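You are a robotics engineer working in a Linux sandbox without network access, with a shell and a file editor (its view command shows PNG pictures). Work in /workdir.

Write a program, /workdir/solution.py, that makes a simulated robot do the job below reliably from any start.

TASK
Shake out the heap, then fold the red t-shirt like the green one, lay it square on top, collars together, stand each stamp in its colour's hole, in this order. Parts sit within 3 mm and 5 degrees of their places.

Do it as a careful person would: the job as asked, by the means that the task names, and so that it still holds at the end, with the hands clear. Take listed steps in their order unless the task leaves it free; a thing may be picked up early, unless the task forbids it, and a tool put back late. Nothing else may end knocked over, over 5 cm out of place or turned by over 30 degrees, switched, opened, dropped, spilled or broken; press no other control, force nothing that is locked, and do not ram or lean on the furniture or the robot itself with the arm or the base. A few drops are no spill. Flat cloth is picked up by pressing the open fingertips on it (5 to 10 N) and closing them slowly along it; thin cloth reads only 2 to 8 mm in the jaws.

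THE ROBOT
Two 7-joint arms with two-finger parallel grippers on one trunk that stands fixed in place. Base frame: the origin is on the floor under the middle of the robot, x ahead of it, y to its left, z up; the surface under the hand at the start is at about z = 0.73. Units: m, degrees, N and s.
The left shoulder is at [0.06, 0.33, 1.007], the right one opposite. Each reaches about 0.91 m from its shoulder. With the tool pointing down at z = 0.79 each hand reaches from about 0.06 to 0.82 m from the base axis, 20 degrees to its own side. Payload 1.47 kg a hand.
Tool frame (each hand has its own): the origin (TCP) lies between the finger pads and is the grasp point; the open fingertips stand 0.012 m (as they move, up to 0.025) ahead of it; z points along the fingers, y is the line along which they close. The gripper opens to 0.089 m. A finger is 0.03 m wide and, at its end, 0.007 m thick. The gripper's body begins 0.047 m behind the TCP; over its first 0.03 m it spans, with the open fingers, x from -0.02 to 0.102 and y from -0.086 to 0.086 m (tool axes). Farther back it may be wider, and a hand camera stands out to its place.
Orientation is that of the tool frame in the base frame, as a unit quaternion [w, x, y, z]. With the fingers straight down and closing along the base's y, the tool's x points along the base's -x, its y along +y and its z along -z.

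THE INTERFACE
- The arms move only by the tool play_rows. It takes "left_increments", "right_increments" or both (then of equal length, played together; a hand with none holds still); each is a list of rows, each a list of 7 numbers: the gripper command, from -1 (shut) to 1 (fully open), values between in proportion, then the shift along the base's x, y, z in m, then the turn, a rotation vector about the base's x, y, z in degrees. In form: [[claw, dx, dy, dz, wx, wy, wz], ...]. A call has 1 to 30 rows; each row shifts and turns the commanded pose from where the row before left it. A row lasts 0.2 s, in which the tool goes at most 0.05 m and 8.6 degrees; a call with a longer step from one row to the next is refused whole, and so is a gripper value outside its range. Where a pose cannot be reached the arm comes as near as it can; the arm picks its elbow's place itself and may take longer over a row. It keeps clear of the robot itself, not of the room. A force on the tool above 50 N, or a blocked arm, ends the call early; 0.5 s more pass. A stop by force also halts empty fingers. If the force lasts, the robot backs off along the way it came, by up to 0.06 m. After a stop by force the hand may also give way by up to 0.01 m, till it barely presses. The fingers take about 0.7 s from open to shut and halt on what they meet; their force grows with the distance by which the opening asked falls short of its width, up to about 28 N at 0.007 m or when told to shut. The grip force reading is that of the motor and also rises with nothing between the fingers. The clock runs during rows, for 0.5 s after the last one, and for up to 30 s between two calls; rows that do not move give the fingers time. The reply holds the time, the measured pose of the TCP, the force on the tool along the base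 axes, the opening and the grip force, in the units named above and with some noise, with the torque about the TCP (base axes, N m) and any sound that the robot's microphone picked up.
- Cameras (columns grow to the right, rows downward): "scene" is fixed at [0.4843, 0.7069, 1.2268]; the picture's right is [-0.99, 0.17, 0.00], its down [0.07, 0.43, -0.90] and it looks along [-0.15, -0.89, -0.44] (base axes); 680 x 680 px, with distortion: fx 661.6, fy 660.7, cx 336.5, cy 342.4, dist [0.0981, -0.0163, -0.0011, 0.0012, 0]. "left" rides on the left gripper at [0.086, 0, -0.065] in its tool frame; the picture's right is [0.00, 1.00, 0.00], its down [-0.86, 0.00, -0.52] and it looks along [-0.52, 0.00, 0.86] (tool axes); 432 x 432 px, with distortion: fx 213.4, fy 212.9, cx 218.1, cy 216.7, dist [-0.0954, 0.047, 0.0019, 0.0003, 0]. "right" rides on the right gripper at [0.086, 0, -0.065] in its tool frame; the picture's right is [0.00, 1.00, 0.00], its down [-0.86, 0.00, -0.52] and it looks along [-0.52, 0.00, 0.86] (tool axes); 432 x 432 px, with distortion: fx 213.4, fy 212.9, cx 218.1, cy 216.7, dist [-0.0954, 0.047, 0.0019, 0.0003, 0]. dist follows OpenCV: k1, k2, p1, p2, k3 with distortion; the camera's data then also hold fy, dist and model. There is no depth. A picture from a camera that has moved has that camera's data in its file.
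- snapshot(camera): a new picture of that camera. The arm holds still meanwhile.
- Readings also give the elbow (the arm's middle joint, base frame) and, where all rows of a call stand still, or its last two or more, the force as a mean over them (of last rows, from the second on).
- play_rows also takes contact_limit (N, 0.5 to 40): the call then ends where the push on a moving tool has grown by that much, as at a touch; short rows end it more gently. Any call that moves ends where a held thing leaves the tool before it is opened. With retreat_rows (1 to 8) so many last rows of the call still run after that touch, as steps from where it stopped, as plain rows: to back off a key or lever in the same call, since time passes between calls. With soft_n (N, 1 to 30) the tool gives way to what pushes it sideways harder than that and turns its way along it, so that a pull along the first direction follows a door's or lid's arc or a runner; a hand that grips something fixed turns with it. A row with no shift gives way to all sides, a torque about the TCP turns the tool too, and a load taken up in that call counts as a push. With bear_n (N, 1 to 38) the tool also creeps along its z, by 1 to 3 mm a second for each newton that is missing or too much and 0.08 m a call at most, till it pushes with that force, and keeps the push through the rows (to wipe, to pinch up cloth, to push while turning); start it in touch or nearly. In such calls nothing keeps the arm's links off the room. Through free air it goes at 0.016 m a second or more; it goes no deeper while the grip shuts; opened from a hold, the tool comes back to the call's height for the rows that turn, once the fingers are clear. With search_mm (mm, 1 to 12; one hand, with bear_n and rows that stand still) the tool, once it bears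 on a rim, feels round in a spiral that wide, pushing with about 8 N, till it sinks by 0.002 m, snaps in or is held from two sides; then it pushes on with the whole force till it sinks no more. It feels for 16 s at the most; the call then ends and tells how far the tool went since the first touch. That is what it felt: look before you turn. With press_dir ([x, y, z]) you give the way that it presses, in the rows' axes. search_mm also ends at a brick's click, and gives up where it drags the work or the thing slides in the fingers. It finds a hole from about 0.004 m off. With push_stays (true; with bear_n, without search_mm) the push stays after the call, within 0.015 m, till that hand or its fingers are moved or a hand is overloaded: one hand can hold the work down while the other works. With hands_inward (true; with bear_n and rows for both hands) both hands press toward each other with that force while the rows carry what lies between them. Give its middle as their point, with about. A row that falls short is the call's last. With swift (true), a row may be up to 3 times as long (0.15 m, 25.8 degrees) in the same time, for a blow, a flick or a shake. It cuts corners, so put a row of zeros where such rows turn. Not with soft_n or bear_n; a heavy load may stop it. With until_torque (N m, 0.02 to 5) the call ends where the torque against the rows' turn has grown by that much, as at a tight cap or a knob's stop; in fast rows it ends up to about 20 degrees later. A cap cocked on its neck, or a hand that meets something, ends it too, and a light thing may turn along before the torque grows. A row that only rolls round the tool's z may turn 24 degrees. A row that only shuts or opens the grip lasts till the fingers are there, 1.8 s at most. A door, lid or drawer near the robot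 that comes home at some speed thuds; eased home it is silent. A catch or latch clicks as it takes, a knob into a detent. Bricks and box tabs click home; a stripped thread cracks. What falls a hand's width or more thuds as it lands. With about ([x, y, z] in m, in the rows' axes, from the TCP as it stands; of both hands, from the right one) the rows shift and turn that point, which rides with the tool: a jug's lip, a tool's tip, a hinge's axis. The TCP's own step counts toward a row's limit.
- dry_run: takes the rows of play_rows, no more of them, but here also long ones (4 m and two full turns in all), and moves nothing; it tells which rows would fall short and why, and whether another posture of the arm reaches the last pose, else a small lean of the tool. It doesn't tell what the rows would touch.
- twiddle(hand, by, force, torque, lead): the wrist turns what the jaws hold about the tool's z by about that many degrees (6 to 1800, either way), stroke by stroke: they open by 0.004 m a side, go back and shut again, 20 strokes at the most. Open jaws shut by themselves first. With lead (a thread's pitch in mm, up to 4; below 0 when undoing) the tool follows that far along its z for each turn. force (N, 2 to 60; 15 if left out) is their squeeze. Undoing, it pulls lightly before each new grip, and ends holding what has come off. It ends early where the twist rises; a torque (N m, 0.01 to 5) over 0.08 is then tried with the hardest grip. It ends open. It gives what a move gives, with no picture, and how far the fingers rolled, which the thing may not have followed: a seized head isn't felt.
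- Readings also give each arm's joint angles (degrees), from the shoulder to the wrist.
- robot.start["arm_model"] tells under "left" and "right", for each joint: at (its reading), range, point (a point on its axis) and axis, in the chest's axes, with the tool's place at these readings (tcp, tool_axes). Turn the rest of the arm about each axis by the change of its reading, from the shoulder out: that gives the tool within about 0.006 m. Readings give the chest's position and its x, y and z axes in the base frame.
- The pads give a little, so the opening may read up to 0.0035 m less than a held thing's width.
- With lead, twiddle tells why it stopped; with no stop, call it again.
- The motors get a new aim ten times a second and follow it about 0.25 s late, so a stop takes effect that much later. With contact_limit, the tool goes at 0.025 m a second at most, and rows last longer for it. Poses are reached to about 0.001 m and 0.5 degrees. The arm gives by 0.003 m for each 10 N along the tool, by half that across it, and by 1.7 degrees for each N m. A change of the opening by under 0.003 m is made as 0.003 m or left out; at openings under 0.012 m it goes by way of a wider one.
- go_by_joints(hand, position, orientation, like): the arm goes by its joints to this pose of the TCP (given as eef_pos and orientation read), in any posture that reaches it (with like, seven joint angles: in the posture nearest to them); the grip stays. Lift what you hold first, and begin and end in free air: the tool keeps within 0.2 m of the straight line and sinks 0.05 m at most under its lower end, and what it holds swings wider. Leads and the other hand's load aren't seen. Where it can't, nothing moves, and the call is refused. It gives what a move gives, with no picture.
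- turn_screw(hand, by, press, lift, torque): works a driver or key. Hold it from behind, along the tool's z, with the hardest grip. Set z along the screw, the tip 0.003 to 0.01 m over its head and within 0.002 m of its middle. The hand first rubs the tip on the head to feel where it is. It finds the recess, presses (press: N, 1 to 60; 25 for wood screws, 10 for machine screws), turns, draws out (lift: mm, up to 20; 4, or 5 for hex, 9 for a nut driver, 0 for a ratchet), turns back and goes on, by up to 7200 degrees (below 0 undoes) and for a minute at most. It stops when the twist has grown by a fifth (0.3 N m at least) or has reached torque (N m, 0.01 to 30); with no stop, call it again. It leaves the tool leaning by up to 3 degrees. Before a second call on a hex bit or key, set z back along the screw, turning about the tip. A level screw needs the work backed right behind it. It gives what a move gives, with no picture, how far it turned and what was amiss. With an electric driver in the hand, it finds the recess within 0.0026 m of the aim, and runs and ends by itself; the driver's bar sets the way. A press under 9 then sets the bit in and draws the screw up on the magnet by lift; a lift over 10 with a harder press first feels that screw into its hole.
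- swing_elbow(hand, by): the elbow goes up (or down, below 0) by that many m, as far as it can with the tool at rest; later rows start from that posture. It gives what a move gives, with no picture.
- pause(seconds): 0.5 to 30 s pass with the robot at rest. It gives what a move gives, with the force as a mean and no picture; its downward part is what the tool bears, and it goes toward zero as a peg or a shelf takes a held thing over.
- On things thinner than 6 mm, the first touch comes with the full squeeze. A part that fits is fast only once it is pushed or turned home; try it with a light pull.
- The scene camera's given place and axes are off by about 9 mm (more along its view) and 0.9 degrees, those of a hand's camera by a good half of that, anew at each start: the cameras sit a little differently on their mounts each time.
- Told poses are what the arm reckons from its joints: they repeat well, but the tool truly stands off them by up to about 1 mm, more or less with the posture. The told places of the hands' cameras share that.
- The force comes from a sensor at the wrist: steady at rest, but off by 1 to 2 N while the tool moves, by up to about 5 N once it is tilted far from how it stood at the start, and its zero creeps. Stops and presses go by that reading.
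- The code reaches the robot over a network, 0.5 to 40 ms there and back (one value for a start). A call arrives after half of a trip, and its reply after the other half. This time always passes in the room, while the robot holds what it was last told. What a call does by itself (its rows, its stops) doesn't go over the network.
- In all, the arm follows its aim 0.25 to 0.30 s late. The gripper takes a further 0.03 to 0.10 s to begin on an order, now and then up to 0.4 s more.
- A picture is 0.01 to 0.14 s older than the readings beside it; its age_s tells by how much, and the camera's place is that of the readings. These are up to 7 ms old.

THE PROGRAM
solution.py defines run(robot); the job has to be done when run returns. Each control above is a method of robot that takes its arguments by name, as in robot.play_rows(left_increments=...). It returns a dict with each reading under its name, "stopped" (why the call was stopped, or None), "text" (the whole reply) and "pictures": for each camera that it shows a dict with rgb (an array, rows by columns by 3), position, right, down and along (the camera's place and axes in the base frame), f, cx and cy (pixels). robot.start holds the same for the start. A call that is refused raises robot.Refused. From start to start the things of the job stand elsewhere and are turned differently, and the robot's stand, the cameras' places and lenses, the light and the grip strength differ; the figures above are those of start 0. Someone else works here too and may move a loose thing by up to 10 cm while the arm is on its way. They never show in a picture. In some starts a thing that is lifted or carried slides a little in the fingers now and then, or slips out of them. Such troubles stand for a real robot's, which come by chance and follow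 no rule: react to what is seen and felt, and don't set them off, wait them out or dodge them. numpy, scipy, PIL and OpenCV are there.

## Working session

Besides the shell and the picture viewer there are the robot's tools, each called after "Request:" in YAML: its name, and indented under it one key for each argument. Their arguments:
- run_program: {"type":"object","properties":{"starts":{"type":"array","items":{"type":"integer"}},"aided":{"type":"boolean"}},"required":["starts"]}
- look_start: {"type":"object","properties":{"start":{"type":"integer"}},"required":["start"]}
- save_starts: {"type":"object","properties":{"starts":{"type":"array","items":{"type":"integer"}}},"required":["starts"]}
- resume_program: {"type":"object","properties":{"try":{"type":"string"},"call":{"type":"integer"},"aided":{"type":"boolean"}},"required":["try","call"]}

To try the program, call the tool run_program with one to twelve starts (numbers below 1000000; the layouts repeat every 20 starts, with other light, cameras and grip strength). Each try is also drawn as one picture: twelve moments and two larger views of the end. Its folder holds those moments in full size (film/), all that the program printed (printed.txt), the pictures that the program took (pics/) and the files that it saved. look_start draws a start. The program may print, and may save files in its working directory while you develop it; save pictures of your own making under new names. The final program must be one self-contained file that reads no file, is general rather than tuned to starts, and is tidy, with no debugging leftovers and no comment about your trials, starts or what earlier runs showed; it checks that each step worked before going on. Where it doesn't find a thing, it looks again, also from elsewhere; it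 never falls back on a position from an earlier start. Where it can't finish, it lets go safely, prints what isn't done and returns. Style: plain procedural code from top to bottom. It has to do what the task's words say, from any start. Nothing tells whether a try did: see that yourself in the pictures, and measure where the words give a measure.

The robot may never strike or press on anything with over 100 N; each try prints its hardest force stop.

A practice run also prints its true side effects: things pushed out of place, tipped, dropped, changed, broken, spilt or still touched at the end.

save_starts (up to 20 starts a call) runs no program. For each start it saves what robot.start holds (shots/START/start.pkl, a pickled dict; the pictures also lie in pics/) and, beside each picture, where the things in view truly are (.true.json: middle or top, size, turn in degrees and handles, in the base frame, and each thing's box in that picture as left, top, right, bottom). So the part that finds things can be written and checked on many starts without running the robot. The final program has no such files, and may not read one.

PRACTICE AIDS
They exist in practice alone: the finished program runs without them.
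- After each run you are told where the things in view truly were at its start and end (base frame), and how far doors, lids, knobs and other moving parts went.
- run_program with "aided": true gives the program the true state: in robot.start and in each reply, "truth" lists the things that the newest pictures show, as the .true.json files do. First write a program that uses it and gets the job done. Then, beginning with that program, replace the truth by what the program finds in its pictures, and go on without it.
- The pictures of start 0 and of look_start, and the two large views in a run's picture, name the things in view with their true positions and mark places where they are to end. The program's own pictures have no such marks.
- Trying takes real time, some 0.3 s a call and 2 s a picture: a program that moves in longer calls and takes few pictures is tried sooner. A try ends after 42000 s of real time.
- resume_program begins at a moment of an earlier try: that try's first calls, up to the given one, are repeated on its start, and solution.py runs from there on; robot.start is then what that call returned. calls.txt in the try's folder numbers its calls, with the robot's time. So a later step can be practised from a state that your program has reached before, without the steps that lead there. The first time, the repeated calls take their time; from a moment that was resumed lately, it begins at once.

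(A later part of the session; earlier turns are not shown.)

View /workdir/tmp/f4.png

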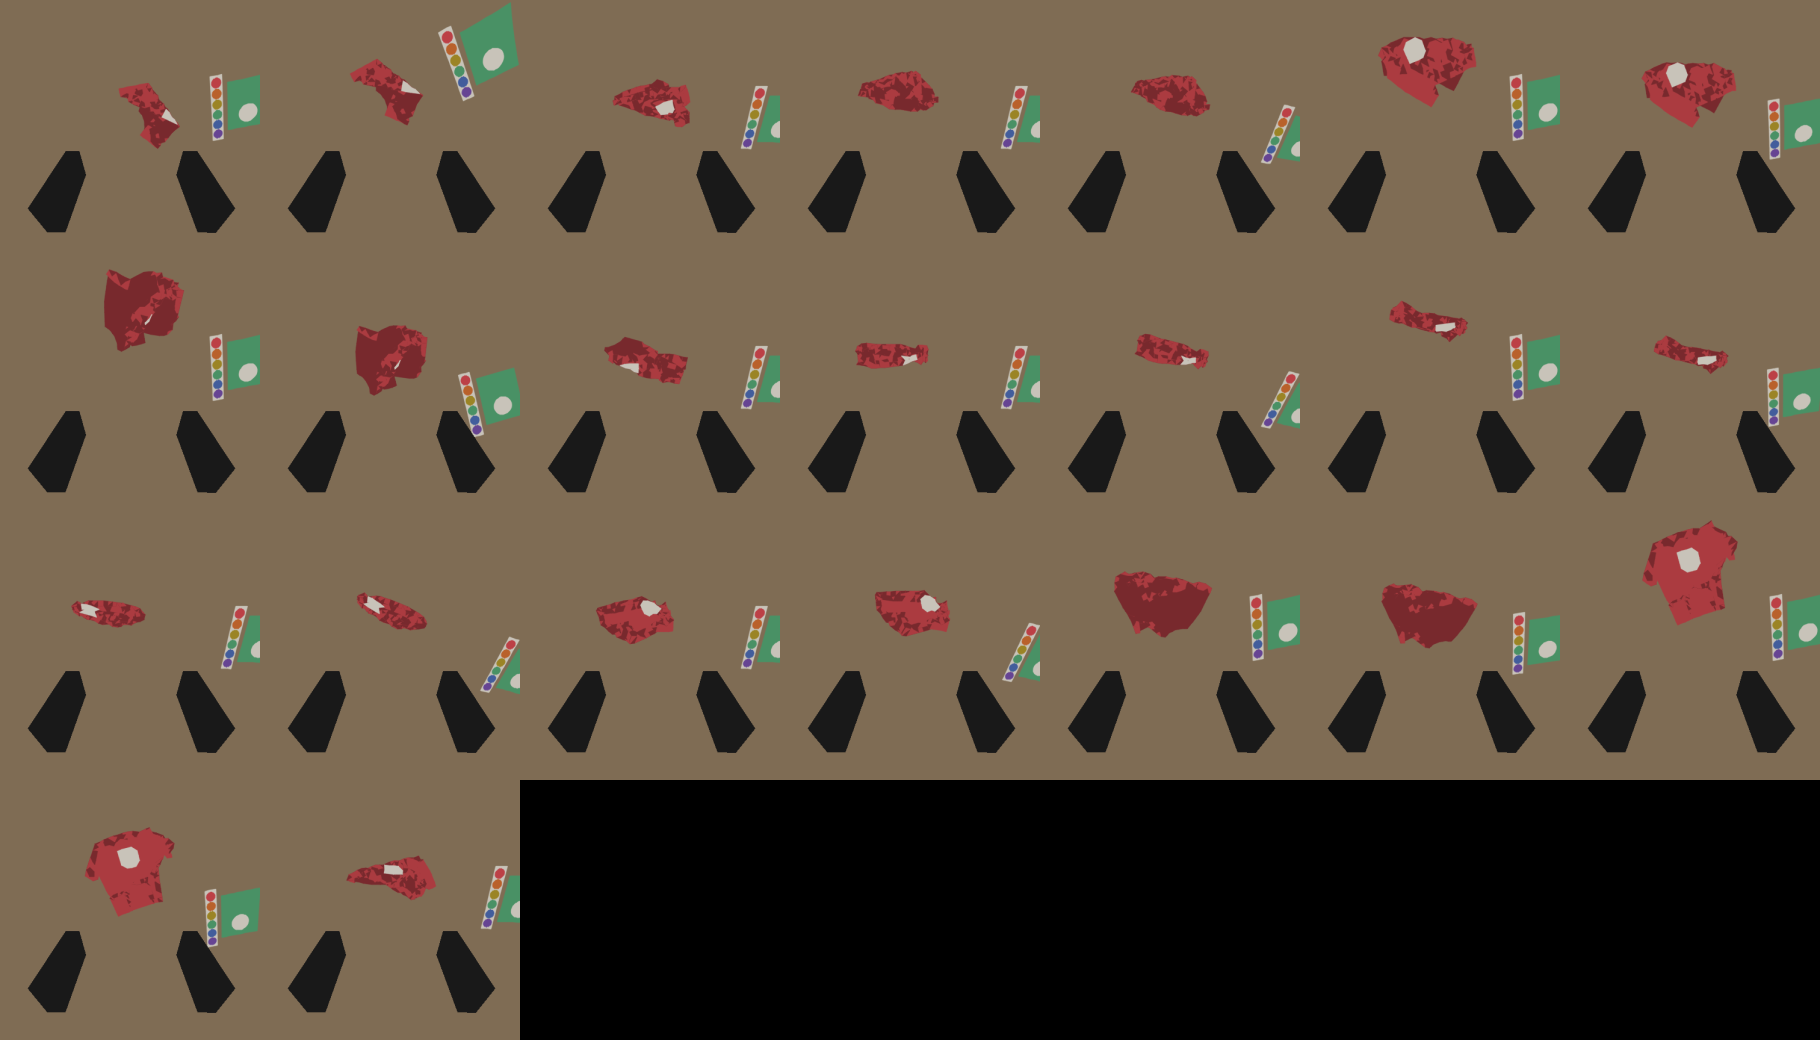

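```bash
cd /workdir && ls -la . src dev tmp | head -120 && wc -l src/*.py dev/*.py && cat dev/build.sh && cat src/a_head.py
```

```text
.:
total 76
drwxr-xr-x 10 agent agent  4096 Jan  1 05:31 .
drwxr-xr-x 22 root  root   4096 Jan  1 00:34 ..
drwxr-xr-x  2 agent agent  4096 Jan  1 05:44 __pycache__
drwxr-xr-x  2 agent agent  4096 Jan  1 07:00 dev
drwxr-xr-x  2 agent agent  4096 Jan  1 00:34 pics
drwxr-xr-x 44 agent agent  4096 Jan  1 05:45 runs
drwxr-xr-x 22 agent agent  4096 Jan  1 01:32 shots
-rw-r--r--  1 agent agent 29154 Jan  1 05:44 solution.py
drwxr-xr-x  2 agent agent  4096 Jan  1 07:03 src
drwxr-xr-x  3 agent agent  4096 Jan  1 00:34 start0
drwxr-xr-x  2 agent agent  4096 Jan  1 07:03 tmp

dev:
total 96
drwxr-xr-x  2 agent agent 4096 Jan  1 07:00 .
drwxr-xr-x 10 agent agent 4096 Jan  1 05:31 ..
-rw-r--r--  1 agent agent 6470 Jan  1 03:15 base.py
-rwxr-xr-x  1 agent agent  143 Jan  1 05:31 build.sh
-rw-r--r--  1 agent agent 7553 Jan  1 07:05 cfake.py
-rw-r--r--  1 agent agent  723 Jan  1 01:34 e1.py
-rw-r--r--  1 agent agent 2378 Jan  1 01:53 e2.py
-rw-r--r--  1 agent agent 6652 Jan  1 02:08 e3.py
-rw-r--r--  1 agent agent 1438 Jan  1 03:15 e4.py
-rw-r--r--  1 agent agent  748 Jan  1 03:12 events.py
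-rw-r--r--  1 agent agent 1830 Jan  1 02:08 fake.py
-rw-r--r--  1 agent agent 1257 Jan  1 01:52 ids.py
-rw-r--r--  1 agent agent 3724 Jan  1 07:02 kfake.py
-rw-r--r--  1 agent agent 1146 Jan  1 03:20 kin.py
-rw-r--r--  1 agent agent  104 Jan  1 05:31 m_stamps.py
-rw-r--r--  1 agent agent 1955 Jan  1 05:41 off.py
-rw-r--r--  1 agent agent 1031 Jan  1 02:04 sheet.py
-rw-r--r--  1 agent agent 1844 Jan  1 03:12 show.py
-rw-r--r--  1 agent agent  811 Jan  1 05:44 srep.py
-rw-r--r--  1 agent agent 1738 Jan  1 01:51 vis.py
-rw-r--r--  1 agent agent 2265 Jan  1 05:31 wrap.py

src:
total 72
drwxr-xr-x  2 agent agent  4096 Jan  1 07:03 .
drwxr-xr-x 10 agent agent  4096 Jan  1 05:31 ..
-rw-r--r--  1 agent agent  1569 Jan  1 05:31 a_head.py
-rw-r--r--  1 agent agent 11148 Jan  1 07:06 b_motion.py
-rw-r--r--  1 agent agent  9273 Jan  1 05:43 c_see.py
-rw-r--r--  1 agent agent  5547 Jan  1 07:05 d_shirt.py
-rw-r--r--  1 agent agent 16073 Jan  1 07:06 e_cloth.py
-rw-r--r--  1 agent agent  4610 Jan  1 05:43 f_stamps.py
-rw-r--r--  1 agent agent   977 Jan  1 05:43 g_main.py

tmp:
total 14224
drwxr-xr-x  2 agent agent    4096 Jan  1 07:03 .
drwxr-xr-x 10 agent agent    4096 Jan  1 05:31 ..
-rw-r--r--  1 agent agent 1355494 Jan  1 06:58 a.png
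-rw-r--r--  1 agent agent  337018 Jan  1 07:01 f1.png
-rw-r--r--  1 agent agent  209111 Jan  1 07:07 f2.png
-rw-r--r--  1 agent agent  223082 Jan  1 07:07 f3.png
-rw-r--r--  1 agent agent  248859 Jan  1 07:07 f4.png
-rw-r--r--  1 agent agent  215315 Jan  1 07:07 f5.png
-rw-r--r--  1 agent agent   17446 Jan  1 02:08 log.txt
-rw-r--r--  1 agent agent 4011618 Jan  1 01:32 m_left.png
-rw-r--r--  1 agent agent 3962892 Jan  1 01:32 m_right.png
-rw-r--r--  1 agent agent 3918418 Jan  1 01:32 m_scene.png
-rw-r--r--  1 agent agent    6733 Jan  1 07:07 o1
-rw-r--r--  1 agent agent    7199 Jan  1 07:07 o2
-rw-r--r--  1 agent agent    1436 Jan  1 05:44 t1.py
-rw-r--r--  1 agent agent    1259 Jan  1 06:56 t2.py
-rw-r--r--  1 agent agent     395 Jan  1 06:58 t3.py
-rw-r--r--  1 agent agent    1468 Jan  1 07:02 t4.py
-rw-r--r--  1 agent agent     876 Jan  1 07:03 t5.py
   55 src/a_head.py
  221 src/b_motion.py
  194 src/c_see.py
  113 src/d_shirt.py
  306 src/e_cloth.py
   99 src/f_stamps.py
   20 src/g_main.py
  151 dev/base.py
  110 dev/cfake.py
   19 dev/e1.py
   43 dev/e2.py
  126 dev/e3.py
   26 dev/e4.py
   10 dev/events.py
   26 dev/fake.py
    4 dev/ids.py
   61 dev/kfake.py
   26 dev/kin.py
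    5 dev/m_stamps.py
   40 dev/off.py
   20 dev/sheet.py
   34 dev/show.py
   13 dev/srep.py
   32 dev/vis.py
   47 dev/wrap.py
 1801 total
#!/bin/bash
# build.sh main.py : development build
cd /workdir; cat src/*.py dev/wrap.py "$@" > solution.py; python3 -m py_compile solution.py
"""Shake out a t-shirt, fold it, lay it on the folded one and stand the stamps in their holes.

A hand's state is (x, y, z, yaw, lean x, lean y, opening): the hand's camera looks toward
`yaw`, the fingers close across that direction and point `lean` degrees off straight down.
"""
import time

import cv2
import numpy as np
from scipy.ndimage import map_coordinates
from scipy.optimize import least_squares, linear_sum_assignment
from scipy.spatial.transform import Rotation

HANDS = ('left', 'right')
DOWN = np.diag([-1.0, 1.0, -1.0])
TABLE = 0.73
WIDE = 0.0888
HOME = {'left': (0.44, 0.40, 1.10), 'right': (0.52, -0.27, 1.12)}
CAMERA = np.array([0.086, 0, -0.065])

STRIP_Z = TABLE + 0.024
RING_RADIUS = 0.020
RING_PITCH = 0.0462
STAMP_RADIUS = 0.011
STAMP_HEIGHT = 0.056

# Shares of red, green and blue under white light.
COLOURS = ('red', 'orange', 'yellow', 'green', 'blue', 'purple')
TINTS = {'red': (0.57, 0.20, 0.23), 'orange': (0.56, 0.30, 0.14), 'yellow': (0.47, 0.41, 0.12),
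         'green': (0.22, 0.45, 0.33), 'blue': (0.20, 0.29, 0.51), 'purple': (0.31, 0.21, 0.48),
         'wood': (0.385, 0.338, 0.277), 'card': (0.44, 0.345, 0.215), 'white': (0.333, 0.333, 0.333)}

state = {}


def unit(v):
    return np.asarray(v, float) / max(np.linalg.norm(v), 1e-9)


def length(v):
    return np.linalg.norm(v, axis=-1)


def angle(v):
    return float(np.degrees(np.arctan2(v[1], v[0])))


def heading(degrees):
    return np.stack([np.cos(np.radians(degrees)), np.sin(np.radians(degrees))], -1)


def wrap(degrees):
    return (degrees + 180) % 360 - 180
```

```bash
cd /workdir && cat src/b_motion.py
```

```text
# ---------------------------------------------------------------- moving

def at(xy=None, z=None, yaw=None, lean=None, width=None):
    """A hand's state; what is left out stays as it was."""
    s = np.full(7, np.nan)
    for place, value in ((slice(0, 2), xy), (2, z), (3, yaw), (slice(4, 6), lean), (6, width)):
        if value is not None:
            s[place] = value
    return s


def filled(first, *changes):
    """The states that follow from a first one by a series of changes."""
    states = [first]
    for change in changes:
        states.append(np.where(np.isnan(change), states[-1], change))
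    return np.array(states)


def frame(s):
    lean = Rotation.from_rotvec(s[..., [5, 4, 4]] * [1, -1, 0], degrees=True)
    return (lean * Rotation.from_rotvec(s[..., 3:4] * [0, 0, 1], degrees=True)).as_matrix() @ DOWN


def reading(hand, name):
    return np.array(state['reply'][hand + '_' + name], float)


def tool_axes(hand):
    return Rotation.from_quat(np.roll(reading(hand, 'orientation'), -1)).as_matrix()


def measured(hand, near):
    """The state that the hand reads, with the opening and the nearest yaw of `near`."""
    axes = tool_axes(hand)
    lean = unit(axes[:2, 2]) * np.degrees(np.arccos(np.clip(-axes[2, 2], -1, 1)))
    level = Rotation.from_rotvec([-lean[1], lean[0], 0], degrees=True).apply(axes[:, 0])
    return np.array([*reading(hand, 'eef_pos'), near[3] + wrap(angle(-level) - near[3]), *lean, near[6]])


def call(name, **arguments):
    state['reply'] = getattr(state['robot'], name)(**arguments)
    return state['reply']


def go(*legs, **options):
    """Moves along straight legs, each {hand: state}; tells whether the end was reached.

    A leg may also give its least number of `rows`, or the longest `step` of a row.
    """
    hands = [h for h in HANDS if any(h in leg for leg in legs)]
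    track = {h: [state['aim'][h]] for h in hands}
    for leg in legs:
        ends = {h: filled(track[h][-1], leg.get(h, at())) for h in hands}
        step = leg.get('step', 0.048)
        need = max(max(length((b - a)[:3]) / step, length((b - a)[3:6]) / (160 * max(step, 0.048))) for a, b in ends.values())
        rows = max(leg.get('rows', 1), int(np.ceil(need)))
        for h, (a, b) in ends.items():
            track[h] += list(np.linspace(a, b, rows + 1)[1:])
    for first in range(0, len(track[hands[0]]) - 1, 30):
        part = {h: np.array(track[h][first:first + 31]) for h in hands}
        rows = {}
        for h, s in part.items():
            turns = Rotation.from_matrix(frame(s[1:]) @ frame(s[:-1]).transpose(0, 2, 1)).as_rotvec(degrees=True)
            rows[h + '_increments'] = np.c_[np.clip(2 * s[1:, 6] / WIDE - 1, -1, 1), np.diff(s[:, :3], axis=0), turns].tolist()
        reply = call('play_rows', **rows, **options)
        short = bool(reply['stopped']) or 'out of reach' in reply['text']
        for h, s in part.items():
            nearest = s[np.argmin(length(s[:, :3] - reading(h, 'eef_pos')))]
            state['aim'][h] = measured(h, nearest) if short else s[-1]
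        if short:
            return False
    return True


def shoulder(hand):
    return np.array(state['model'][hand]['point'][0]) + state['chest']


def reach_lean(hand, xy, z):
    """The least lean, away from the shoulder or toward it, at which the arm reaches a place with ease."""
    away = np.asarray(xy) - shoulder(hand)[:2]
    leans = np.arange(-30.0, 65.0)
    cos, sin = heading(leans).T
    out = length(away) - 0.076 * cos - 0.247 * sin
    wrist = np.hypot(out, z - shoulder(hand)[2] + 0.247 * cos - 0.076 * sin)
    return unit(away) * leans[np.argmin(np.maximum(wrist - 0.61, 0) + np.maximum(0.16 - out, 0) + 1e-5 * np.abs(leans))]


# ---------------------------------------------------------------- choosing postures

TOOL_BALLS = np.array([[0, 0, -0.25], [0, 0, -0.17], [0, 0, -0.10], [0, 0.045, -0.06], [0, -0.045, -0.06], [0.085, 0, -0.075], [0, 0, 0]])
BALL_RADII = np.array([0.08, 0.065, 0.06, 0.08, 0.06, 0.05, 0.05, 0.045, 0.045, 0.042, 0.03, 0.03, 0.027, 0.025])
ELBOW_TO_WALL = 0.19
ELBOW_TILTS = np.array([(0, 0), (90, 20), (90, 33), (90, 48), (-90, -20), (-90, -33), (-90, -48), (-90, 15), (90, -33), (-90, 33)])


def arm_pose(hand, joints):
    """For many sets of joint angles: the TCP, the tool's axes and each joint's point and axis."""
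    model = state['model'][hand]
    axes, origin = np.tile(np.eye(3), (len(joints), 1, 1)), np.tile(state['chest'], (len(joints), 1))
    points, directions = [], []
    for point, axis, change in zip(np.array(model['point']), np.array(model['axis']), (joints - model['at']).T):
        points.append(axes @ point + origin)
        directions.append(axes @ axis)
        axes = axes @ Rotation.from_rotvec(np.outer(change, axis), degrees=True).as_matrix()
        origin = points[-1] - axes @ point
    return axes @ model['tcp'] + origin, axes @ np.array(model['tool_axes']).T, np.stack(points, 1), np.stack(directions, 1)


def step_toward(hand, joints, states):
    """One least-norm step of the joints toward the states, as the robot's own solver takes it."""
    tcp, axes, points, directions = arm_pose(hand, joints)
    jacobian = np.concatenate([np.cross(directions, tcp[:, None] - points), directions], 2)
    error = np.c_[states[:, :3] - tcp, Rotation.from_matrix(frame(states) @ axes.transpose(0, 2, 1)).as_rotvec()]
    push = np.linalg.solve(jacobian.transpose(0, 2, 1) @ jacobian + 1e-4 * np.eye(6), error[..., None])
    return joints + np.clip(np.degrees(jacobian @ push)[..., 0], -30, 30)


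def arm_balls(hand, joints):
    """Balls that cover the arm, and the room (m) left to the wall, the robot's own parts and the arm's limits."""
    tcp, axes, points, directions = arm_pose(hand, joints)
    top, elbow, wrist = points[:, 1], points[:, 3], points[:, 5]
    links = np.stack([(top + elbow) / 2, elbow, elbow - 0.06 * directions[:, 3], (2 * elbow + wrist) / 3, (elbow + 2 * wrist) / 3,
                      wrist - 0.045 * directions[:, 5], wrist + 0.045 * directions[:, 5]], 1)
    balls = np.concatenate([links, tcp[:, None] + TOOL_BALLS @ axes.transpose(0, 2, 1)], 1)
    low, high = np.array(state['model'][hand]['range']).T
    return balls, np.min([(balls[..., 1] - BALL_RADII).min(1) - state['wall'],
                          elbow[:, 1] - state['wall'] - ELBOW_TO_WALL,
                          (length(balls[..., :2]) - BALL_RADII).min(1),
                          (length(balls[:, 9:, :2] - shoulder(hand)[:2]) - BALL_RADII[9:]).min(1) - 0.06,
                          0.002 * np.minimum(joints - low, high - joints).min(1),
                          0.655 - length(wrist - top)], 0)


def way_home(hand, s):
    """The changes that lift a hand clear of the table and bring it home."""
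    return at(z=max(s[2], TABLE + 0.13)), at(HOME[hand][:2], HOME[hand][2], lean=(0, 0), width=WIDE)


def rehearse(hand, ways):
    """Follows each way and the way home with the arm's model, from several postures at its first state.

    Gives for each trial: the way's number, the first posture, the balls along it and the least room.
    """
    number = np.repeat(np.arange(len(ways)), len(ELBOW_TILTS))
    states = np.array([np.r_[way, filled(way[-1], *way_home(hand, way[-1]))[1:]] for way in ways])[number]
    side = 1 if hand == 'right' else -1
    bearing = angle(states[0, 0, :2] - shoulder(hand)[:2])
    swivel, tilt = np.tile(ELBOW_TILTS, (len(ways), 1)).T
    joints = np.tile([0.0, 0, 0, 105, 0, 85, 0], (len(states), 1))
    joints[:, 0], joints[:, 1], joints[:, 2] = side * bearing + swivel, tilt, -swivel
    joints[:, 6] = side * wrap(bearing + 180 - states[:, 0, 3])
    for rounds in range(16):
        joints[:, 1] = np.where((tilt != 0) & (rounds < 12), tilt, joints[:, 1])
        joints = step_toward(hand, joints, states[:, 0])
    first, now = joints, reading(hand, 'joint angles')
    room = np.min([arm_balls(hand, now + (first - now) * share)[1] + 0.03 * (1 - share) for share in (0.25, 0.5, 0.75, 1.0)], 0)
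    track = []
    for a, b in zip(states.transpose(1, 0, 2), states.transpose(1, 0, 2)[1:]):
        steps = int(max(length((b - a)[:, :3]).max() / 0.1, length((b - a)[:, 3:6]).max() / 24)) + 1
        for quarter in np.array_split(np.linspace(a, b, 4 * steps + 1)[1:], 4):
            for between in quarter:
                before, joints = joints, step_toward(hand, joints, between)
                balls, free = arm_balls(hand, joints)
                singular = np.hypot(np.sin(np.radians(joints[:, 1])), np.cos(np.radians(joints[:, 2])))
                room = np.min([room, free, 0.005 * (20 - np.abs(joints - before).max(1)), 0.15 * (singular - 0.25)], 0)
            track.append(balls)
    return number, first, np.stack(track, 1), room


def best_plan(ways, costs=None):
    """Of each hand's possible ways (rows of states, all equally long) the roomiest set.

    Gives its room and {hand: (way, first posture)}; a hand without ways keeps still.
    """
    trials = {}
    for h in HANDS:
        if h in ways:
            number, first, balls, room = rehearse(h, ways[h])
            worth = np.minimum(room, 0.04) + 0.05 * room - 2e-5 * np.abs(first - reading(h, 'joint angles'))[:, :3].max(1)
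            worth -= np.asarray(costs[h])[number] if costs else 0
            ranks = np.argsort(np.argsort(-worth.reshape(-1, len(ELBOW_TILTS)), 1), 1).ravel()
            keep = np.argsort(0.01 * ranks - worth)[:40 if len(ways) == 2 else 300]
            trials[h] = number[keep], first[keep], balls[keep], room[keep], worth[keep]
        else:
            trials[h] = None, None, arm_balls(h, reading(h, 'joint angles')[None])[0][None], np.ones(1), np.zeros(1)
    left, right = trials['left'], trials['right']
    apart = length(left[2][:, None, :, :, None] - right[2][None, :, :, None]) - BALL_RADII - BALL_RADII[:, None]
    apart = apart.min((2, 3, 4))
    worth = left[4][:, None] + right[4] + np.minimum(apart, 0.04) + 0.05 * apart
    picks = dict(zip(HANDS, np.unravel_index(np.argmax(worth), worth.shape)))
    room = min(apart[picks['left'], picks['right']], *(trials[h][3][picks[h]] for h in HANDS))
    state['worth'] = worth.max()
    return room, {h: (np.array(ways[h][trials[h][0][picks[h]]]), trials[h][1][picks[h]]) for h in ways}


def from_home(hand, *changes):
    """A way that begins at the hand's home, already turned to its first yaw."""
    return filled(at(HOME[hand][:2], HOME[hand][2], changes[0][3], (0, 0), state['aim'][hand][6]), *changes)


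def take_posture(hand, s, joints):
    try:
        reply = call('go_by_joints', hand=hand, position=s[:3].tolist(), like=joints.tolist(),
                     orientation=np.roll(Rotation.from_matrix(frame(s)).as_quat(), 1).tolist())
    except state['robot'].Refused:
        return False
    s = np.r_[s[:6], state['aim'][hand][6]]
    state['aim'][hand] = measured(hand, s) if reply['stopped'] else s
    return not reply['stopped']


def begin_plan(plan):
    return all(take_posture(h, way[0], joints) for h, (way, joints) in plan.items())


def go_home(*hands):
    go(*[dict(zip(hands, changes)) for changes in zip(*[way_home(h, state['aim'][h]) for h in hands])])
```

```bash
cd /workdir && cat src/c_see.py
```

```text
# ---------------------------------------------------------------- seeing

def snapshot(hand):
    picture = dict(state['robot'].snapshot(camera=hand)['pictures'][hand])
    picture['told'] = np.array(picture['position']), np.array([picture['right'], picture['down'], picture['along']])
    picture['white'] = state['white'].get(hand)
    return corrected(picture, state['mount'][hand])


def corrected(picture, mount):
    """The picture with its camera put right by a shift (m) and a turn (rad) in the camera's axes."""
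    place, axes = picture['told']
    return dict(picture, place=place + mount[:3] @ axes, axes=Rotation.from_rotvec(mount[3:]).as_matrix() @ axes)


def project(picture, xy, z):
    """The pixels (column, row) at which places show; far off the picture where they can't."""
    xy = np.asarray(xy, float)
    seen = (np.concatenate([xy, np.broadcast_to(z, xy.shape[:-1])[..., None]], -1) - picture['place']) @ picture['axes'].T
    depth = np.maximum(seen[..., 2], 1e-3)
    x, y = seen[..., 0] / depth, seen[..., 1] / depth
    k1, k2, p1, p2, k3 = picture['dist']
    r2 = x * x + y * y
    gain = 1 + r2 * (k1 + r2 * (k2 + r2 * k3))
    u = picture['cx'] + picture['f'] * (x * gain + 2 * p1 * x * y + p2 * (r2 + 2 * x * x))
    v = picture['cy'] + picture['fy'] * (y * gain + p1 * (r2 + 2 * y * y) + 2 * p2 * x * y)
    return np.where((r2 < 3)[..., None], np.stack([u, v], -1), -1e4)


def unproject(picture, pixels, z):
    """The places at height z that pixels show."""
    lens = np.array([[picture['f'], 0, picture['cx']], [0, picture['fy'], picture['cy']], [0, 0, 1]])
    flat = cv2.undistortPoints(np.asarray(pixels, float).reshape(-1, 1, 2), lens, np.array(picture['dist'], float))[:, 0]
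    rays = np.c_[flat, np.ones(len(flat))] @ picture['axes']
    return picture['place'][:2] + rays[:, :2] * (z - picture['place'][2]) / rays[:, 2:]


def colours_at(picture, xy, z):
    """The colours that a picture shows at a two-dimensional array of places."""
    pixels = project(picture, xy, z).astype(np.float32)
    return cv2.remap(picture['rgb'].astype(np.float32), pixels[..., 0], pixels[..., 1], cv2.INTER_LINEAR)


def grid(low, high, step):
    return np.stack(np.meshgrid(np.arange(low[0], high[0], step), np.arange(low[1], high[1], step), indexing='ij'), -1)


def tint_gaps(rgb, white):
    """How far each colour lies from each of the known tints."""
    balanced = np.asarray(rgb) / white + 0.01
    shares = balanced / balanced.sum(-1, keepdims=True)
    return length(shares[..., None, :] - np.array(list(TINTS.values())))


def shows(picture, places, z, tint):
    """Where among the places a picture shows a tint."""
    return tint_gaps(colours_at(picture, places, z), picture['white']).argmin(-1) == list(TINTS).index(tint)


def patches(mask):
    """The connected parts of a mask, the largest first."""
    count, labels, stats, _ = cv2.connectedComponentsWithStats(mask.astype(np.uint8))
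    return [labels == 1 + k for k in np.argsort(-stats[1:, cv2.CC_STAT_AREA])[:12]]


def ring_near(picture, guess):
    """The middle of the coloured ring that lies on white near a place, or None."""
    rays, radii = heading(np.arange(0, 360, 10)), np.arange(0.015, 0.0245, 0.00025)
    middle = np.array(guess, float)
    for _ in range(4):
        white = colours_at(picture, middle + rays[:, None] * radii[:, None], STRIP_Z).min(-1)
        rise = np.maximum(np.diff(cv2.GaussianBlur(white, (9, 1), 2), axis=1), 0)
        weight = np.maximum(rise - 0.5 * rise.max(1, keepdims=True), 0) + 1e-6
        edge = weight @ (radii[1:] - 0.000125) / weight.sum(1)
        good = rise.max(1) > 0.4 * np.median(rise.max(1))
        for _ in range(3):
            fit = np.linalg.lstsq(np.c_[rays, np.ones(len(rays))][good], edge[good], rcond=None)[0]
            off = np.abs(rays @ fit[:2] + fit[2] - edge)
            good = (off <= max(0.0006, np.median(off))) & (white.max(1) > 1.4 * white.min(1) + 3)
        middle += fit[:2]
    return middle if good.sum() >= 28 and abs(fit[2] - RING_RADIUS) < 0.0015 else None


def find_rings(picture, around, span):
    """The row of six rings near a place: {colour: middle} and the strip's white, or None."""
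    step = 0.002
    places = grid(np.array(around) - span, np.array(around) + span, step)
    view = colours_at(picture, places, STRIP_Z)
    white = np.log(view.min(-1) + 8)
    radius = length(grid((-0.024, -0.024), (0.025, 0.025), step))
    outer, inner = (np.abs(radius - RING_RADIUS - shift) < 0.0017 for shift in (0.0025, -0.003))
    score = cv2.filter2D(white, -1, outer / outer.sum() - inner / inner.sum())
    score[cv2.erode(view.max(-1), np.ones((15, 15))) == 0] = 0
    peaks = np.argwhere((score == cv2.dilate(score, np.ones((11, 11)))) & (score > 0.15))
    best, row = 0.15, None
    for a in peaks:
        for b in peaks[np.abs(length(peaks - a) * step / (5 * RING_PITCH) - 1) < 0.06]:
            cells = np.linspace(a, b, 6)
            weakest = map_coordinates(score, cells.T, order=1).min()
            if weakest > best:
                best, row = weakest, places[0, 0] + cells * step
    if row is None or sum(ring_near(picture, middle) is not None for middle in row) < 4:
        return None
    white = np.median(colours_at(picture, (row[1:] + row[:-1])[None] / 2, STRIP_Z)[0], 0)
    tints = np.median(colours_at(picture, row[:, None] + 0.016 * heading(np.arange(0, 360, 20)), STRIP_Z), 1)
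    order = linear_sum_assignment(tint_gaps(tints, white)[:, :6].T)[1]
    return dict(zip(COLOURS, row[order])), white


def look(hand, target, z, distance, turn=0):
    """A picture of a place from above, past the fingers, or None.

    The hand is turned by `turn` from the arm's easiest yaw, as far as the arm allows.
    """
    away = unit(np.asarray(target) - shoulder(hand)[:2])
    sight = np.array([-np.sin(np.radians(15)), 0, np.cos(np.radians(15))])
    ways, costs = [], []
    for extra in (0, -20, 20, -45, 45):
        for lean in (0, -12, 12, 24, 36):
            yaw = angle(away) + 180 + turn + extra
            s = at((0, 0), 0, yaw, lean * away - 15 * heading(yaw), WIDE)
            s[:3] = np.r_[target, z] - frame(s) @ (distance * sight + CAMERA)
            ways.append(from_home(hand, s))
            costs.append(2e-4 * abs(extra) + 5e-4 * abs(lean))
    room, plan = best_plan({hand: ways}, {hand: costs})
    note('look', hand, target, room, plan[hand][0][1], plan[hand][1].round())
    if room < -0.01 or not begin_plan(plan):
        return None
    go({hand: plan[hand][0][1]}, {'rows': 2})
    picture = snapshot(hand)
    go_home(hand)
    return picture


def strip_middle():
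    return np.mean(list(state['rings'].values()), 0)


def find_tray():
    """Looks for the tray's row of rings, from one place after another."""
    targets = [(0.42, -0.22), (0.42, -0.05), (0.60, -0.22), (0.35, -0.30), (0.55, 0.10)]
    for target in ([strip_middle()] if 'rings' in state else []) + targets:
        picture = look('right', target, STRIP_Z, 0.42)
        found = picture and find_rings(picture, target, 0.35)
        if found:
            rings, state['white']['right'] = found
            for colour, guess in rings.items():
                middle = ring_near(picture, guess)
                rings[colour] = guess if middle is None else middle
            state['rings'] = rings
            return dict(picture, white=found[1])
    return None


def beside_tray():
    """The middle of the table's part beyond the tray, where the stamps wait."""
    return strip_middle() + (0.24, -0.13)


def find_wall():
    """The y at which the table ends on the right."""
    picture = look('right', beside_tray(), TABLE, 0.42)
    if picture is None:
        return state['wall']
    places = grid(beside_tray() - (0.08, 0.45), beside_tray() + (0.08, 0), 0.002)
    return places[0, np.argmax(shows(picture, places, TABLE, 'wood').mean(0) > 0.5), 1]


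def calibrate(hand):
    """Finds how a hand's camera truly sits, from the rings as seen from several sides."""
    sightings = []
    for aside, distance, turn in ((0.02, 0.52, 0), (0, 0.25, -90), (0, 0.25, 90), (0.16, 0.36, -30), (-0.14, 0.36, -30)):
        picture = look(hand, strip_middle() + (0, aside), STRIP_Z, distance, turn if hand == 'right' else -turn)
        found = picture and find_rings(picture, strip_middle(), 0.25)
        if found:
            state['white'][hand] = found[1]
            middles = [ring_near(picture, guess) for guess in found[0].values()]
            sightings += [(picture, k, project(picture, middle, STRIP_Z)) for k, middle in enumerate(middles) if middle is not None]
    if len(sightings) < 20:
        return False

    def errors(guess):
        off = [project(corrected(picture, guess[:6]), guess[6 + 2 * k:8 + 2 * k], STRIP_Z) - pixel for picture, k, pixel in sightings]
        return np.r_[np.ravel(off), 0.4 * guess[:6] / np.repeat([0.005, 0.008], 3)]

    fit = least_squares(errors, np.r_[state['mount'][hand], np.ravel(list(state['rings'].values()))], x_scale=0.001)
    note('calibrate', hand, len(sightings), fit.x[:6], np.std(fit.fun), fit.x[6:8], fit.x[-2:])
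    if np.std(fit.fun) > 0.8:
        return False
    state['mount'][hand] = fit.x[:6]
    state['rings'] = dict(zip(COLOURS, fit.x[6:].reshape(6, 2)))
    return True
```

```bash
cd /workdir && cat src/d_shirt.py src/g_main.py dev/wrap.py dev/m_stamps.py
```

```text
# ---------------------------------------------------------------- seeing the shirt

# Half of the spread shirt's outline: across from its middle line, and up from its hem.
HEM, ARMPIT, CUFF_LOW, CUFF, SHOULDER, NECK = np.array([(0.16, 0), (0.16, 0.24), (0.185, 0.21), (0.24, 0.29), (0.135, 0.367), (0.052, 0.412)])
HALF = np.array([(0, 0), HEM, ARMPIT, CUFF_LOW, CUFF, SHOULDER, NECK, (0.03, 0.401), (0, 0.397)])
OUTLINE = np.r_[HALF, HALF[-2:0:-1] * (-1, 1)]
CHEST = np.array([0, 0.2])
CELL = 0.002


def placed(pose, points):
    """Where points of a pattern lie at a pose: (x, y, the direction of the pattern's second axis)."""
    pose, points = np.asarray(pose), np.asarray(points)
    return pose[..., :2] + points[..., :1] * heading(pose[..., 2] - 90) + points[..., 1:] * heading(pose[..., 2])


def local(pose, places):
    """The reverse of `placed`."""
    pose = np.asarray(pose)
    off = places - pose[..., :2]
    return np.stack([(off * heading(pose[..., 2] - 90)).sum(-1), (off * heading(pose[..., 2])).sum(-1)], -1)


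def along(corners, step=0.006):
    """Points along a line through some corners."""
    return np.concatenate([np.linspace(a, b, int(length(b - a) / step) + 2)[:-1] for a, b in zip(corners, corners[1:])])


def garment(pictures, around, z, tint):
    """The largest patch of a tint in some pictures: the places of its cloth, its rim and its print; or None."""
    places = grid(np.array(around) - 0.45, np.array(around) + 0.45, CELL)
    dyed = np.any([shows(picture, places, z, tint) for picture in pictures], 0).astype(np.uint8)
    closed = cv2.morphologyEx(dyed, cv2.MORPH_CLOSE, cv2.getStructuringElement(cv2.MORPH_ELLIPSE, (5, 5)))
    rim = max(cv2.findContours(closed, cv2.RETR_EXTERNAL, cv2.CHAIN_APPROX_NONE)[0], key=cv2.contourArea, default=None)
    if rim is None or cv2.contourArea(rim) * CELL ** 2 < 0.005:
        return None
    cloth = cv2.fillPoly(np.zeros_like(closed), [rim], 1)
    inner = cv2.morphologyEx(cloth, cv2.MORPH_CLOSE, cv2.getStructuringElement(cv2.MORPH_ELLIPSE, (17, 17)))
    inner = cv2.erode(inner, np.ones((13, 13)))
    return {'cloth': places[cloth > 0], 'rim': places[rim[:, 0, 1], rim[:, 0, 0]], 'print': places[inner > dyed]}


def work_pose():
    """The free part of the table; the hands work side by side along its second axis."""
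    return np.array([0.51, strip_middle()[1] + 0.36, 70])


def see_shirt():
    """The red shirt as it lies on the table, seen from right above it; or None."""
    for shift in ((0, 0), (0, 0.25), (0, -0.25), (0.2, 0), (-0.2, 0)):
        target = state.get('shirt place', work_pose()[:2]) + shift
        for _ in range(3):
            picture = look('left', target, TABLE, 0.58)
            shirt = picture and garment([picture], target, TABLE + 0.004, 'red')
            if not shirt:
                break
            middle = (shirt['rim'].min(0) + shirt['rim'].max(0)) / 2
            if length(middle - target) < 0.05:
                return shirt
            target = state['shirt place'] = middle
        if shirt:
            return shirt
    return None


def box_of(seen, toward):
    """The pose of a garment's bounding box, with its second axis nearest to a direction, and its size."""
    turn = cv2.minAreaRect(seen['rim'].astype(np.float32))[2]
    turn += 90 * round(wrap(toward - turn) / 90)
    rim = local((0, 0, turn), seen['rim'])
    return np.r_[placed((0, 0, turn), (rim.min(0) + rim.max(0)) / 2), turn], np.ptp(rim, axis=0)


def see_pile(tint):
    """The pose (toward its collar) and the size of the folded shirt that lies uppermost in the tray; or None."""
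    for shift in ((0, -0.14), (0.06, -0.10), (-0.06, -0.10)):
        target = strip_middle() + shift
        picture = look('right', target, STRIP_Z, 0.40)
        seen = picture and garment([picture], target, STRIP_Z + (0.012 if tint == 'red' else -0.004), tint)
        if seen and len(seen['print']) > 200:
            return box_of(seen, angle(seen['rim'].mean(0) - seen['print'].mean(0)))
    return None


def fit_pattern(shirt):
    """The pose at which the spread shirt's outline best follows the rim."""
    low = np.array([-0.3, -0.06])
    inside = cv2.fillPoly(np.zeros((300, 270), np.uint8), [np.round((OUTLINE - low) / CELL)[:, ::-1].astype(np.int32)], 1)
    off = CELL * (cv2.distanceTransform(1 - inside, cv2.DIST_L2, 5) - cv2.distanceTransform(inside, cv2.DIST_L2, 5) + inside)
    rim = shirt['rim'][::5]

    def scores(poses, blur):
        cells = np.clip(np.round((local(poses[:, None], rim) - low) / CELL).astype(int), 0, np.array(off.shape) - 1)
        gaps = off[cells[..., 0], cells[..., 1]]
        return (np.exp(-(gaps / blur) ** 2) - np.clip(gaps / 0.03, 0, 1)).sum(1)

    def around(span, step, turns):
        return np.array([(*shift, turn) for shift in grid((-span, -span), (span + 1e-6, span + 1e-6), step).reshape(-1, 2) for turn in turns])

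    def moved(pose, changes):
        turns = pose[2] + changes[:, 2]
        return np.c_[placed(pose, CHEST) + changes[:, :2] - CHEST[1] * heading(turns), turns]

    poses = moved(np.r_[shirt['cloth'].mean(0) - (CHEST[1], 0), 0], around(0.07, 0.01, range(0, 360, 4)))
    poses = np.concatenate([moved(pose, around(0.008, 0.002, range(-3, 4))) for pose in poses[np.argsort(-scores(poses, 0.012))[:12]]])
    return poses[np.argmax(scores(poses, 0.006))]


def gap(shirt, pose, points):
    """How far points of the pattern lie from the shirt's rim, at the most."""
    return length(placed(pose, np.reshape(points, (-1, 1, 2))) - shirt['rim']).min(1).max()
# ---------------------------------------------------------------- the job

def get_ready(robot):
    """Brings both hands home, finds the tray and the wall and sets the cameras right."""
    start = robot.start
    state.update(robot=robot, reply=start, model=start['arm_model'], chest=np.array(start['chest position']),
                 mount={h: np.zeros(6) for h in HANDS}, white={}, began=time.time())
    state['aim'] = {h: measured(h, at(yaw=0, width=WIDE)) for h in HANDS}
    state['wall'] = shoulder('right')[1] - 0.15
    for hand, side in zip(HANDS, (-1, 1)):
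        unwind = 40 * side * np.sign(reading(hand, 'joint angles')[6])
        go({hand: at(HOME[hand][:2], HOME[hand][2], state['aim'][hand][3] + unwind)})
    for hand in HANDS[::-1]:
        if not any(('rings' in state and tries == 0 or find_tray()) and calibrate(hand) for tries in range(3)):
            return False
    state['wall'] = find_wall()
    note('wall', state['wall'])
    return True


# ================= development only
import pickle as _pickle
np.set_printoptions(precision=4, suppress=True, linewidth=250)
def note(*a):
    with open('log.txt', 'a') as f:
        print('  *', *[round(v, 4) if isinstance(v, float) else v for v in a], file=f)
class Logged:
    def __init__(s, robot):
        s.robot, s.start, s.Refused, s.n, s.t, s.truth = robot, robot.start, robot.Refused, 0, robot.start.get('t', 0), {}
        s.keep(robot.start)
        note('began', time.time())
    def keep(s, r):
        for th in r.get('truth', []):
            s.truth[th['name']] = th
    def __getattr__(s, name):
        def f(**kw):
            t = time.time()
            try:
                r = getattr(s.robot, name)(**kw)
            except s.Refused as e:
                note('REFUSED', name, e); raise
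            s.n += 1
            s.keep(r)
            with open('calls.pkl', 'ab') as o:
                _pickle.dump((name, kw, {k: v for k, v in r.items() if k != 'pictures'}, {k: state.get(k) for k in ('mount', 'white', 'wall', 'rings')}), o)
            with open('log.txt', 'a') as o:
                if 't' in r:
                    n = max([len(v) for k, v in kw.items() if k.endswith('increments')] + [0])
                    print('#%d %s n=%d t=%.1f dt=%.1f real=%.0f' % (s.n, name, n, r['t'], r['t'] - s.t, time.time() - t),
                          *[f"| {h[0]} {np.array(r[h+'_eef_pos'])} w={r[h+'_width']} F={r[h+'_force']} J={np.round(r[h+'_joint angles']).astype(int).tolist()}"
                            for h in HANDS if kw.get('hand') == h or h + '_increments' in kw], file=o)
                    s.t = r['t']
                    for line in r['text'].split('\n'):
                        if not line.startswith(('t:', 'left_', 'right_', 'chest', 'left joints allow', 'right joints allow')):
                            print('   >', line, file=o)
                else:
                    print('#%d SNAP %s' % (s.n, kw.get('camera')), file=o)
            return r
        return f
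def guarded(job, robot):
    import traceback
    robot = Logged(robot)
    try:
        job(robot)
    except Exception:
        note('CRASH', traceback.format_exc()); print('CRASH', traceback.format_exc()[-300:])
    note('ended', time.time())
def job(robot):
    if get_ready(robot):
        stand_stamps()
def run(robot):
    guarded(job, robot)
```

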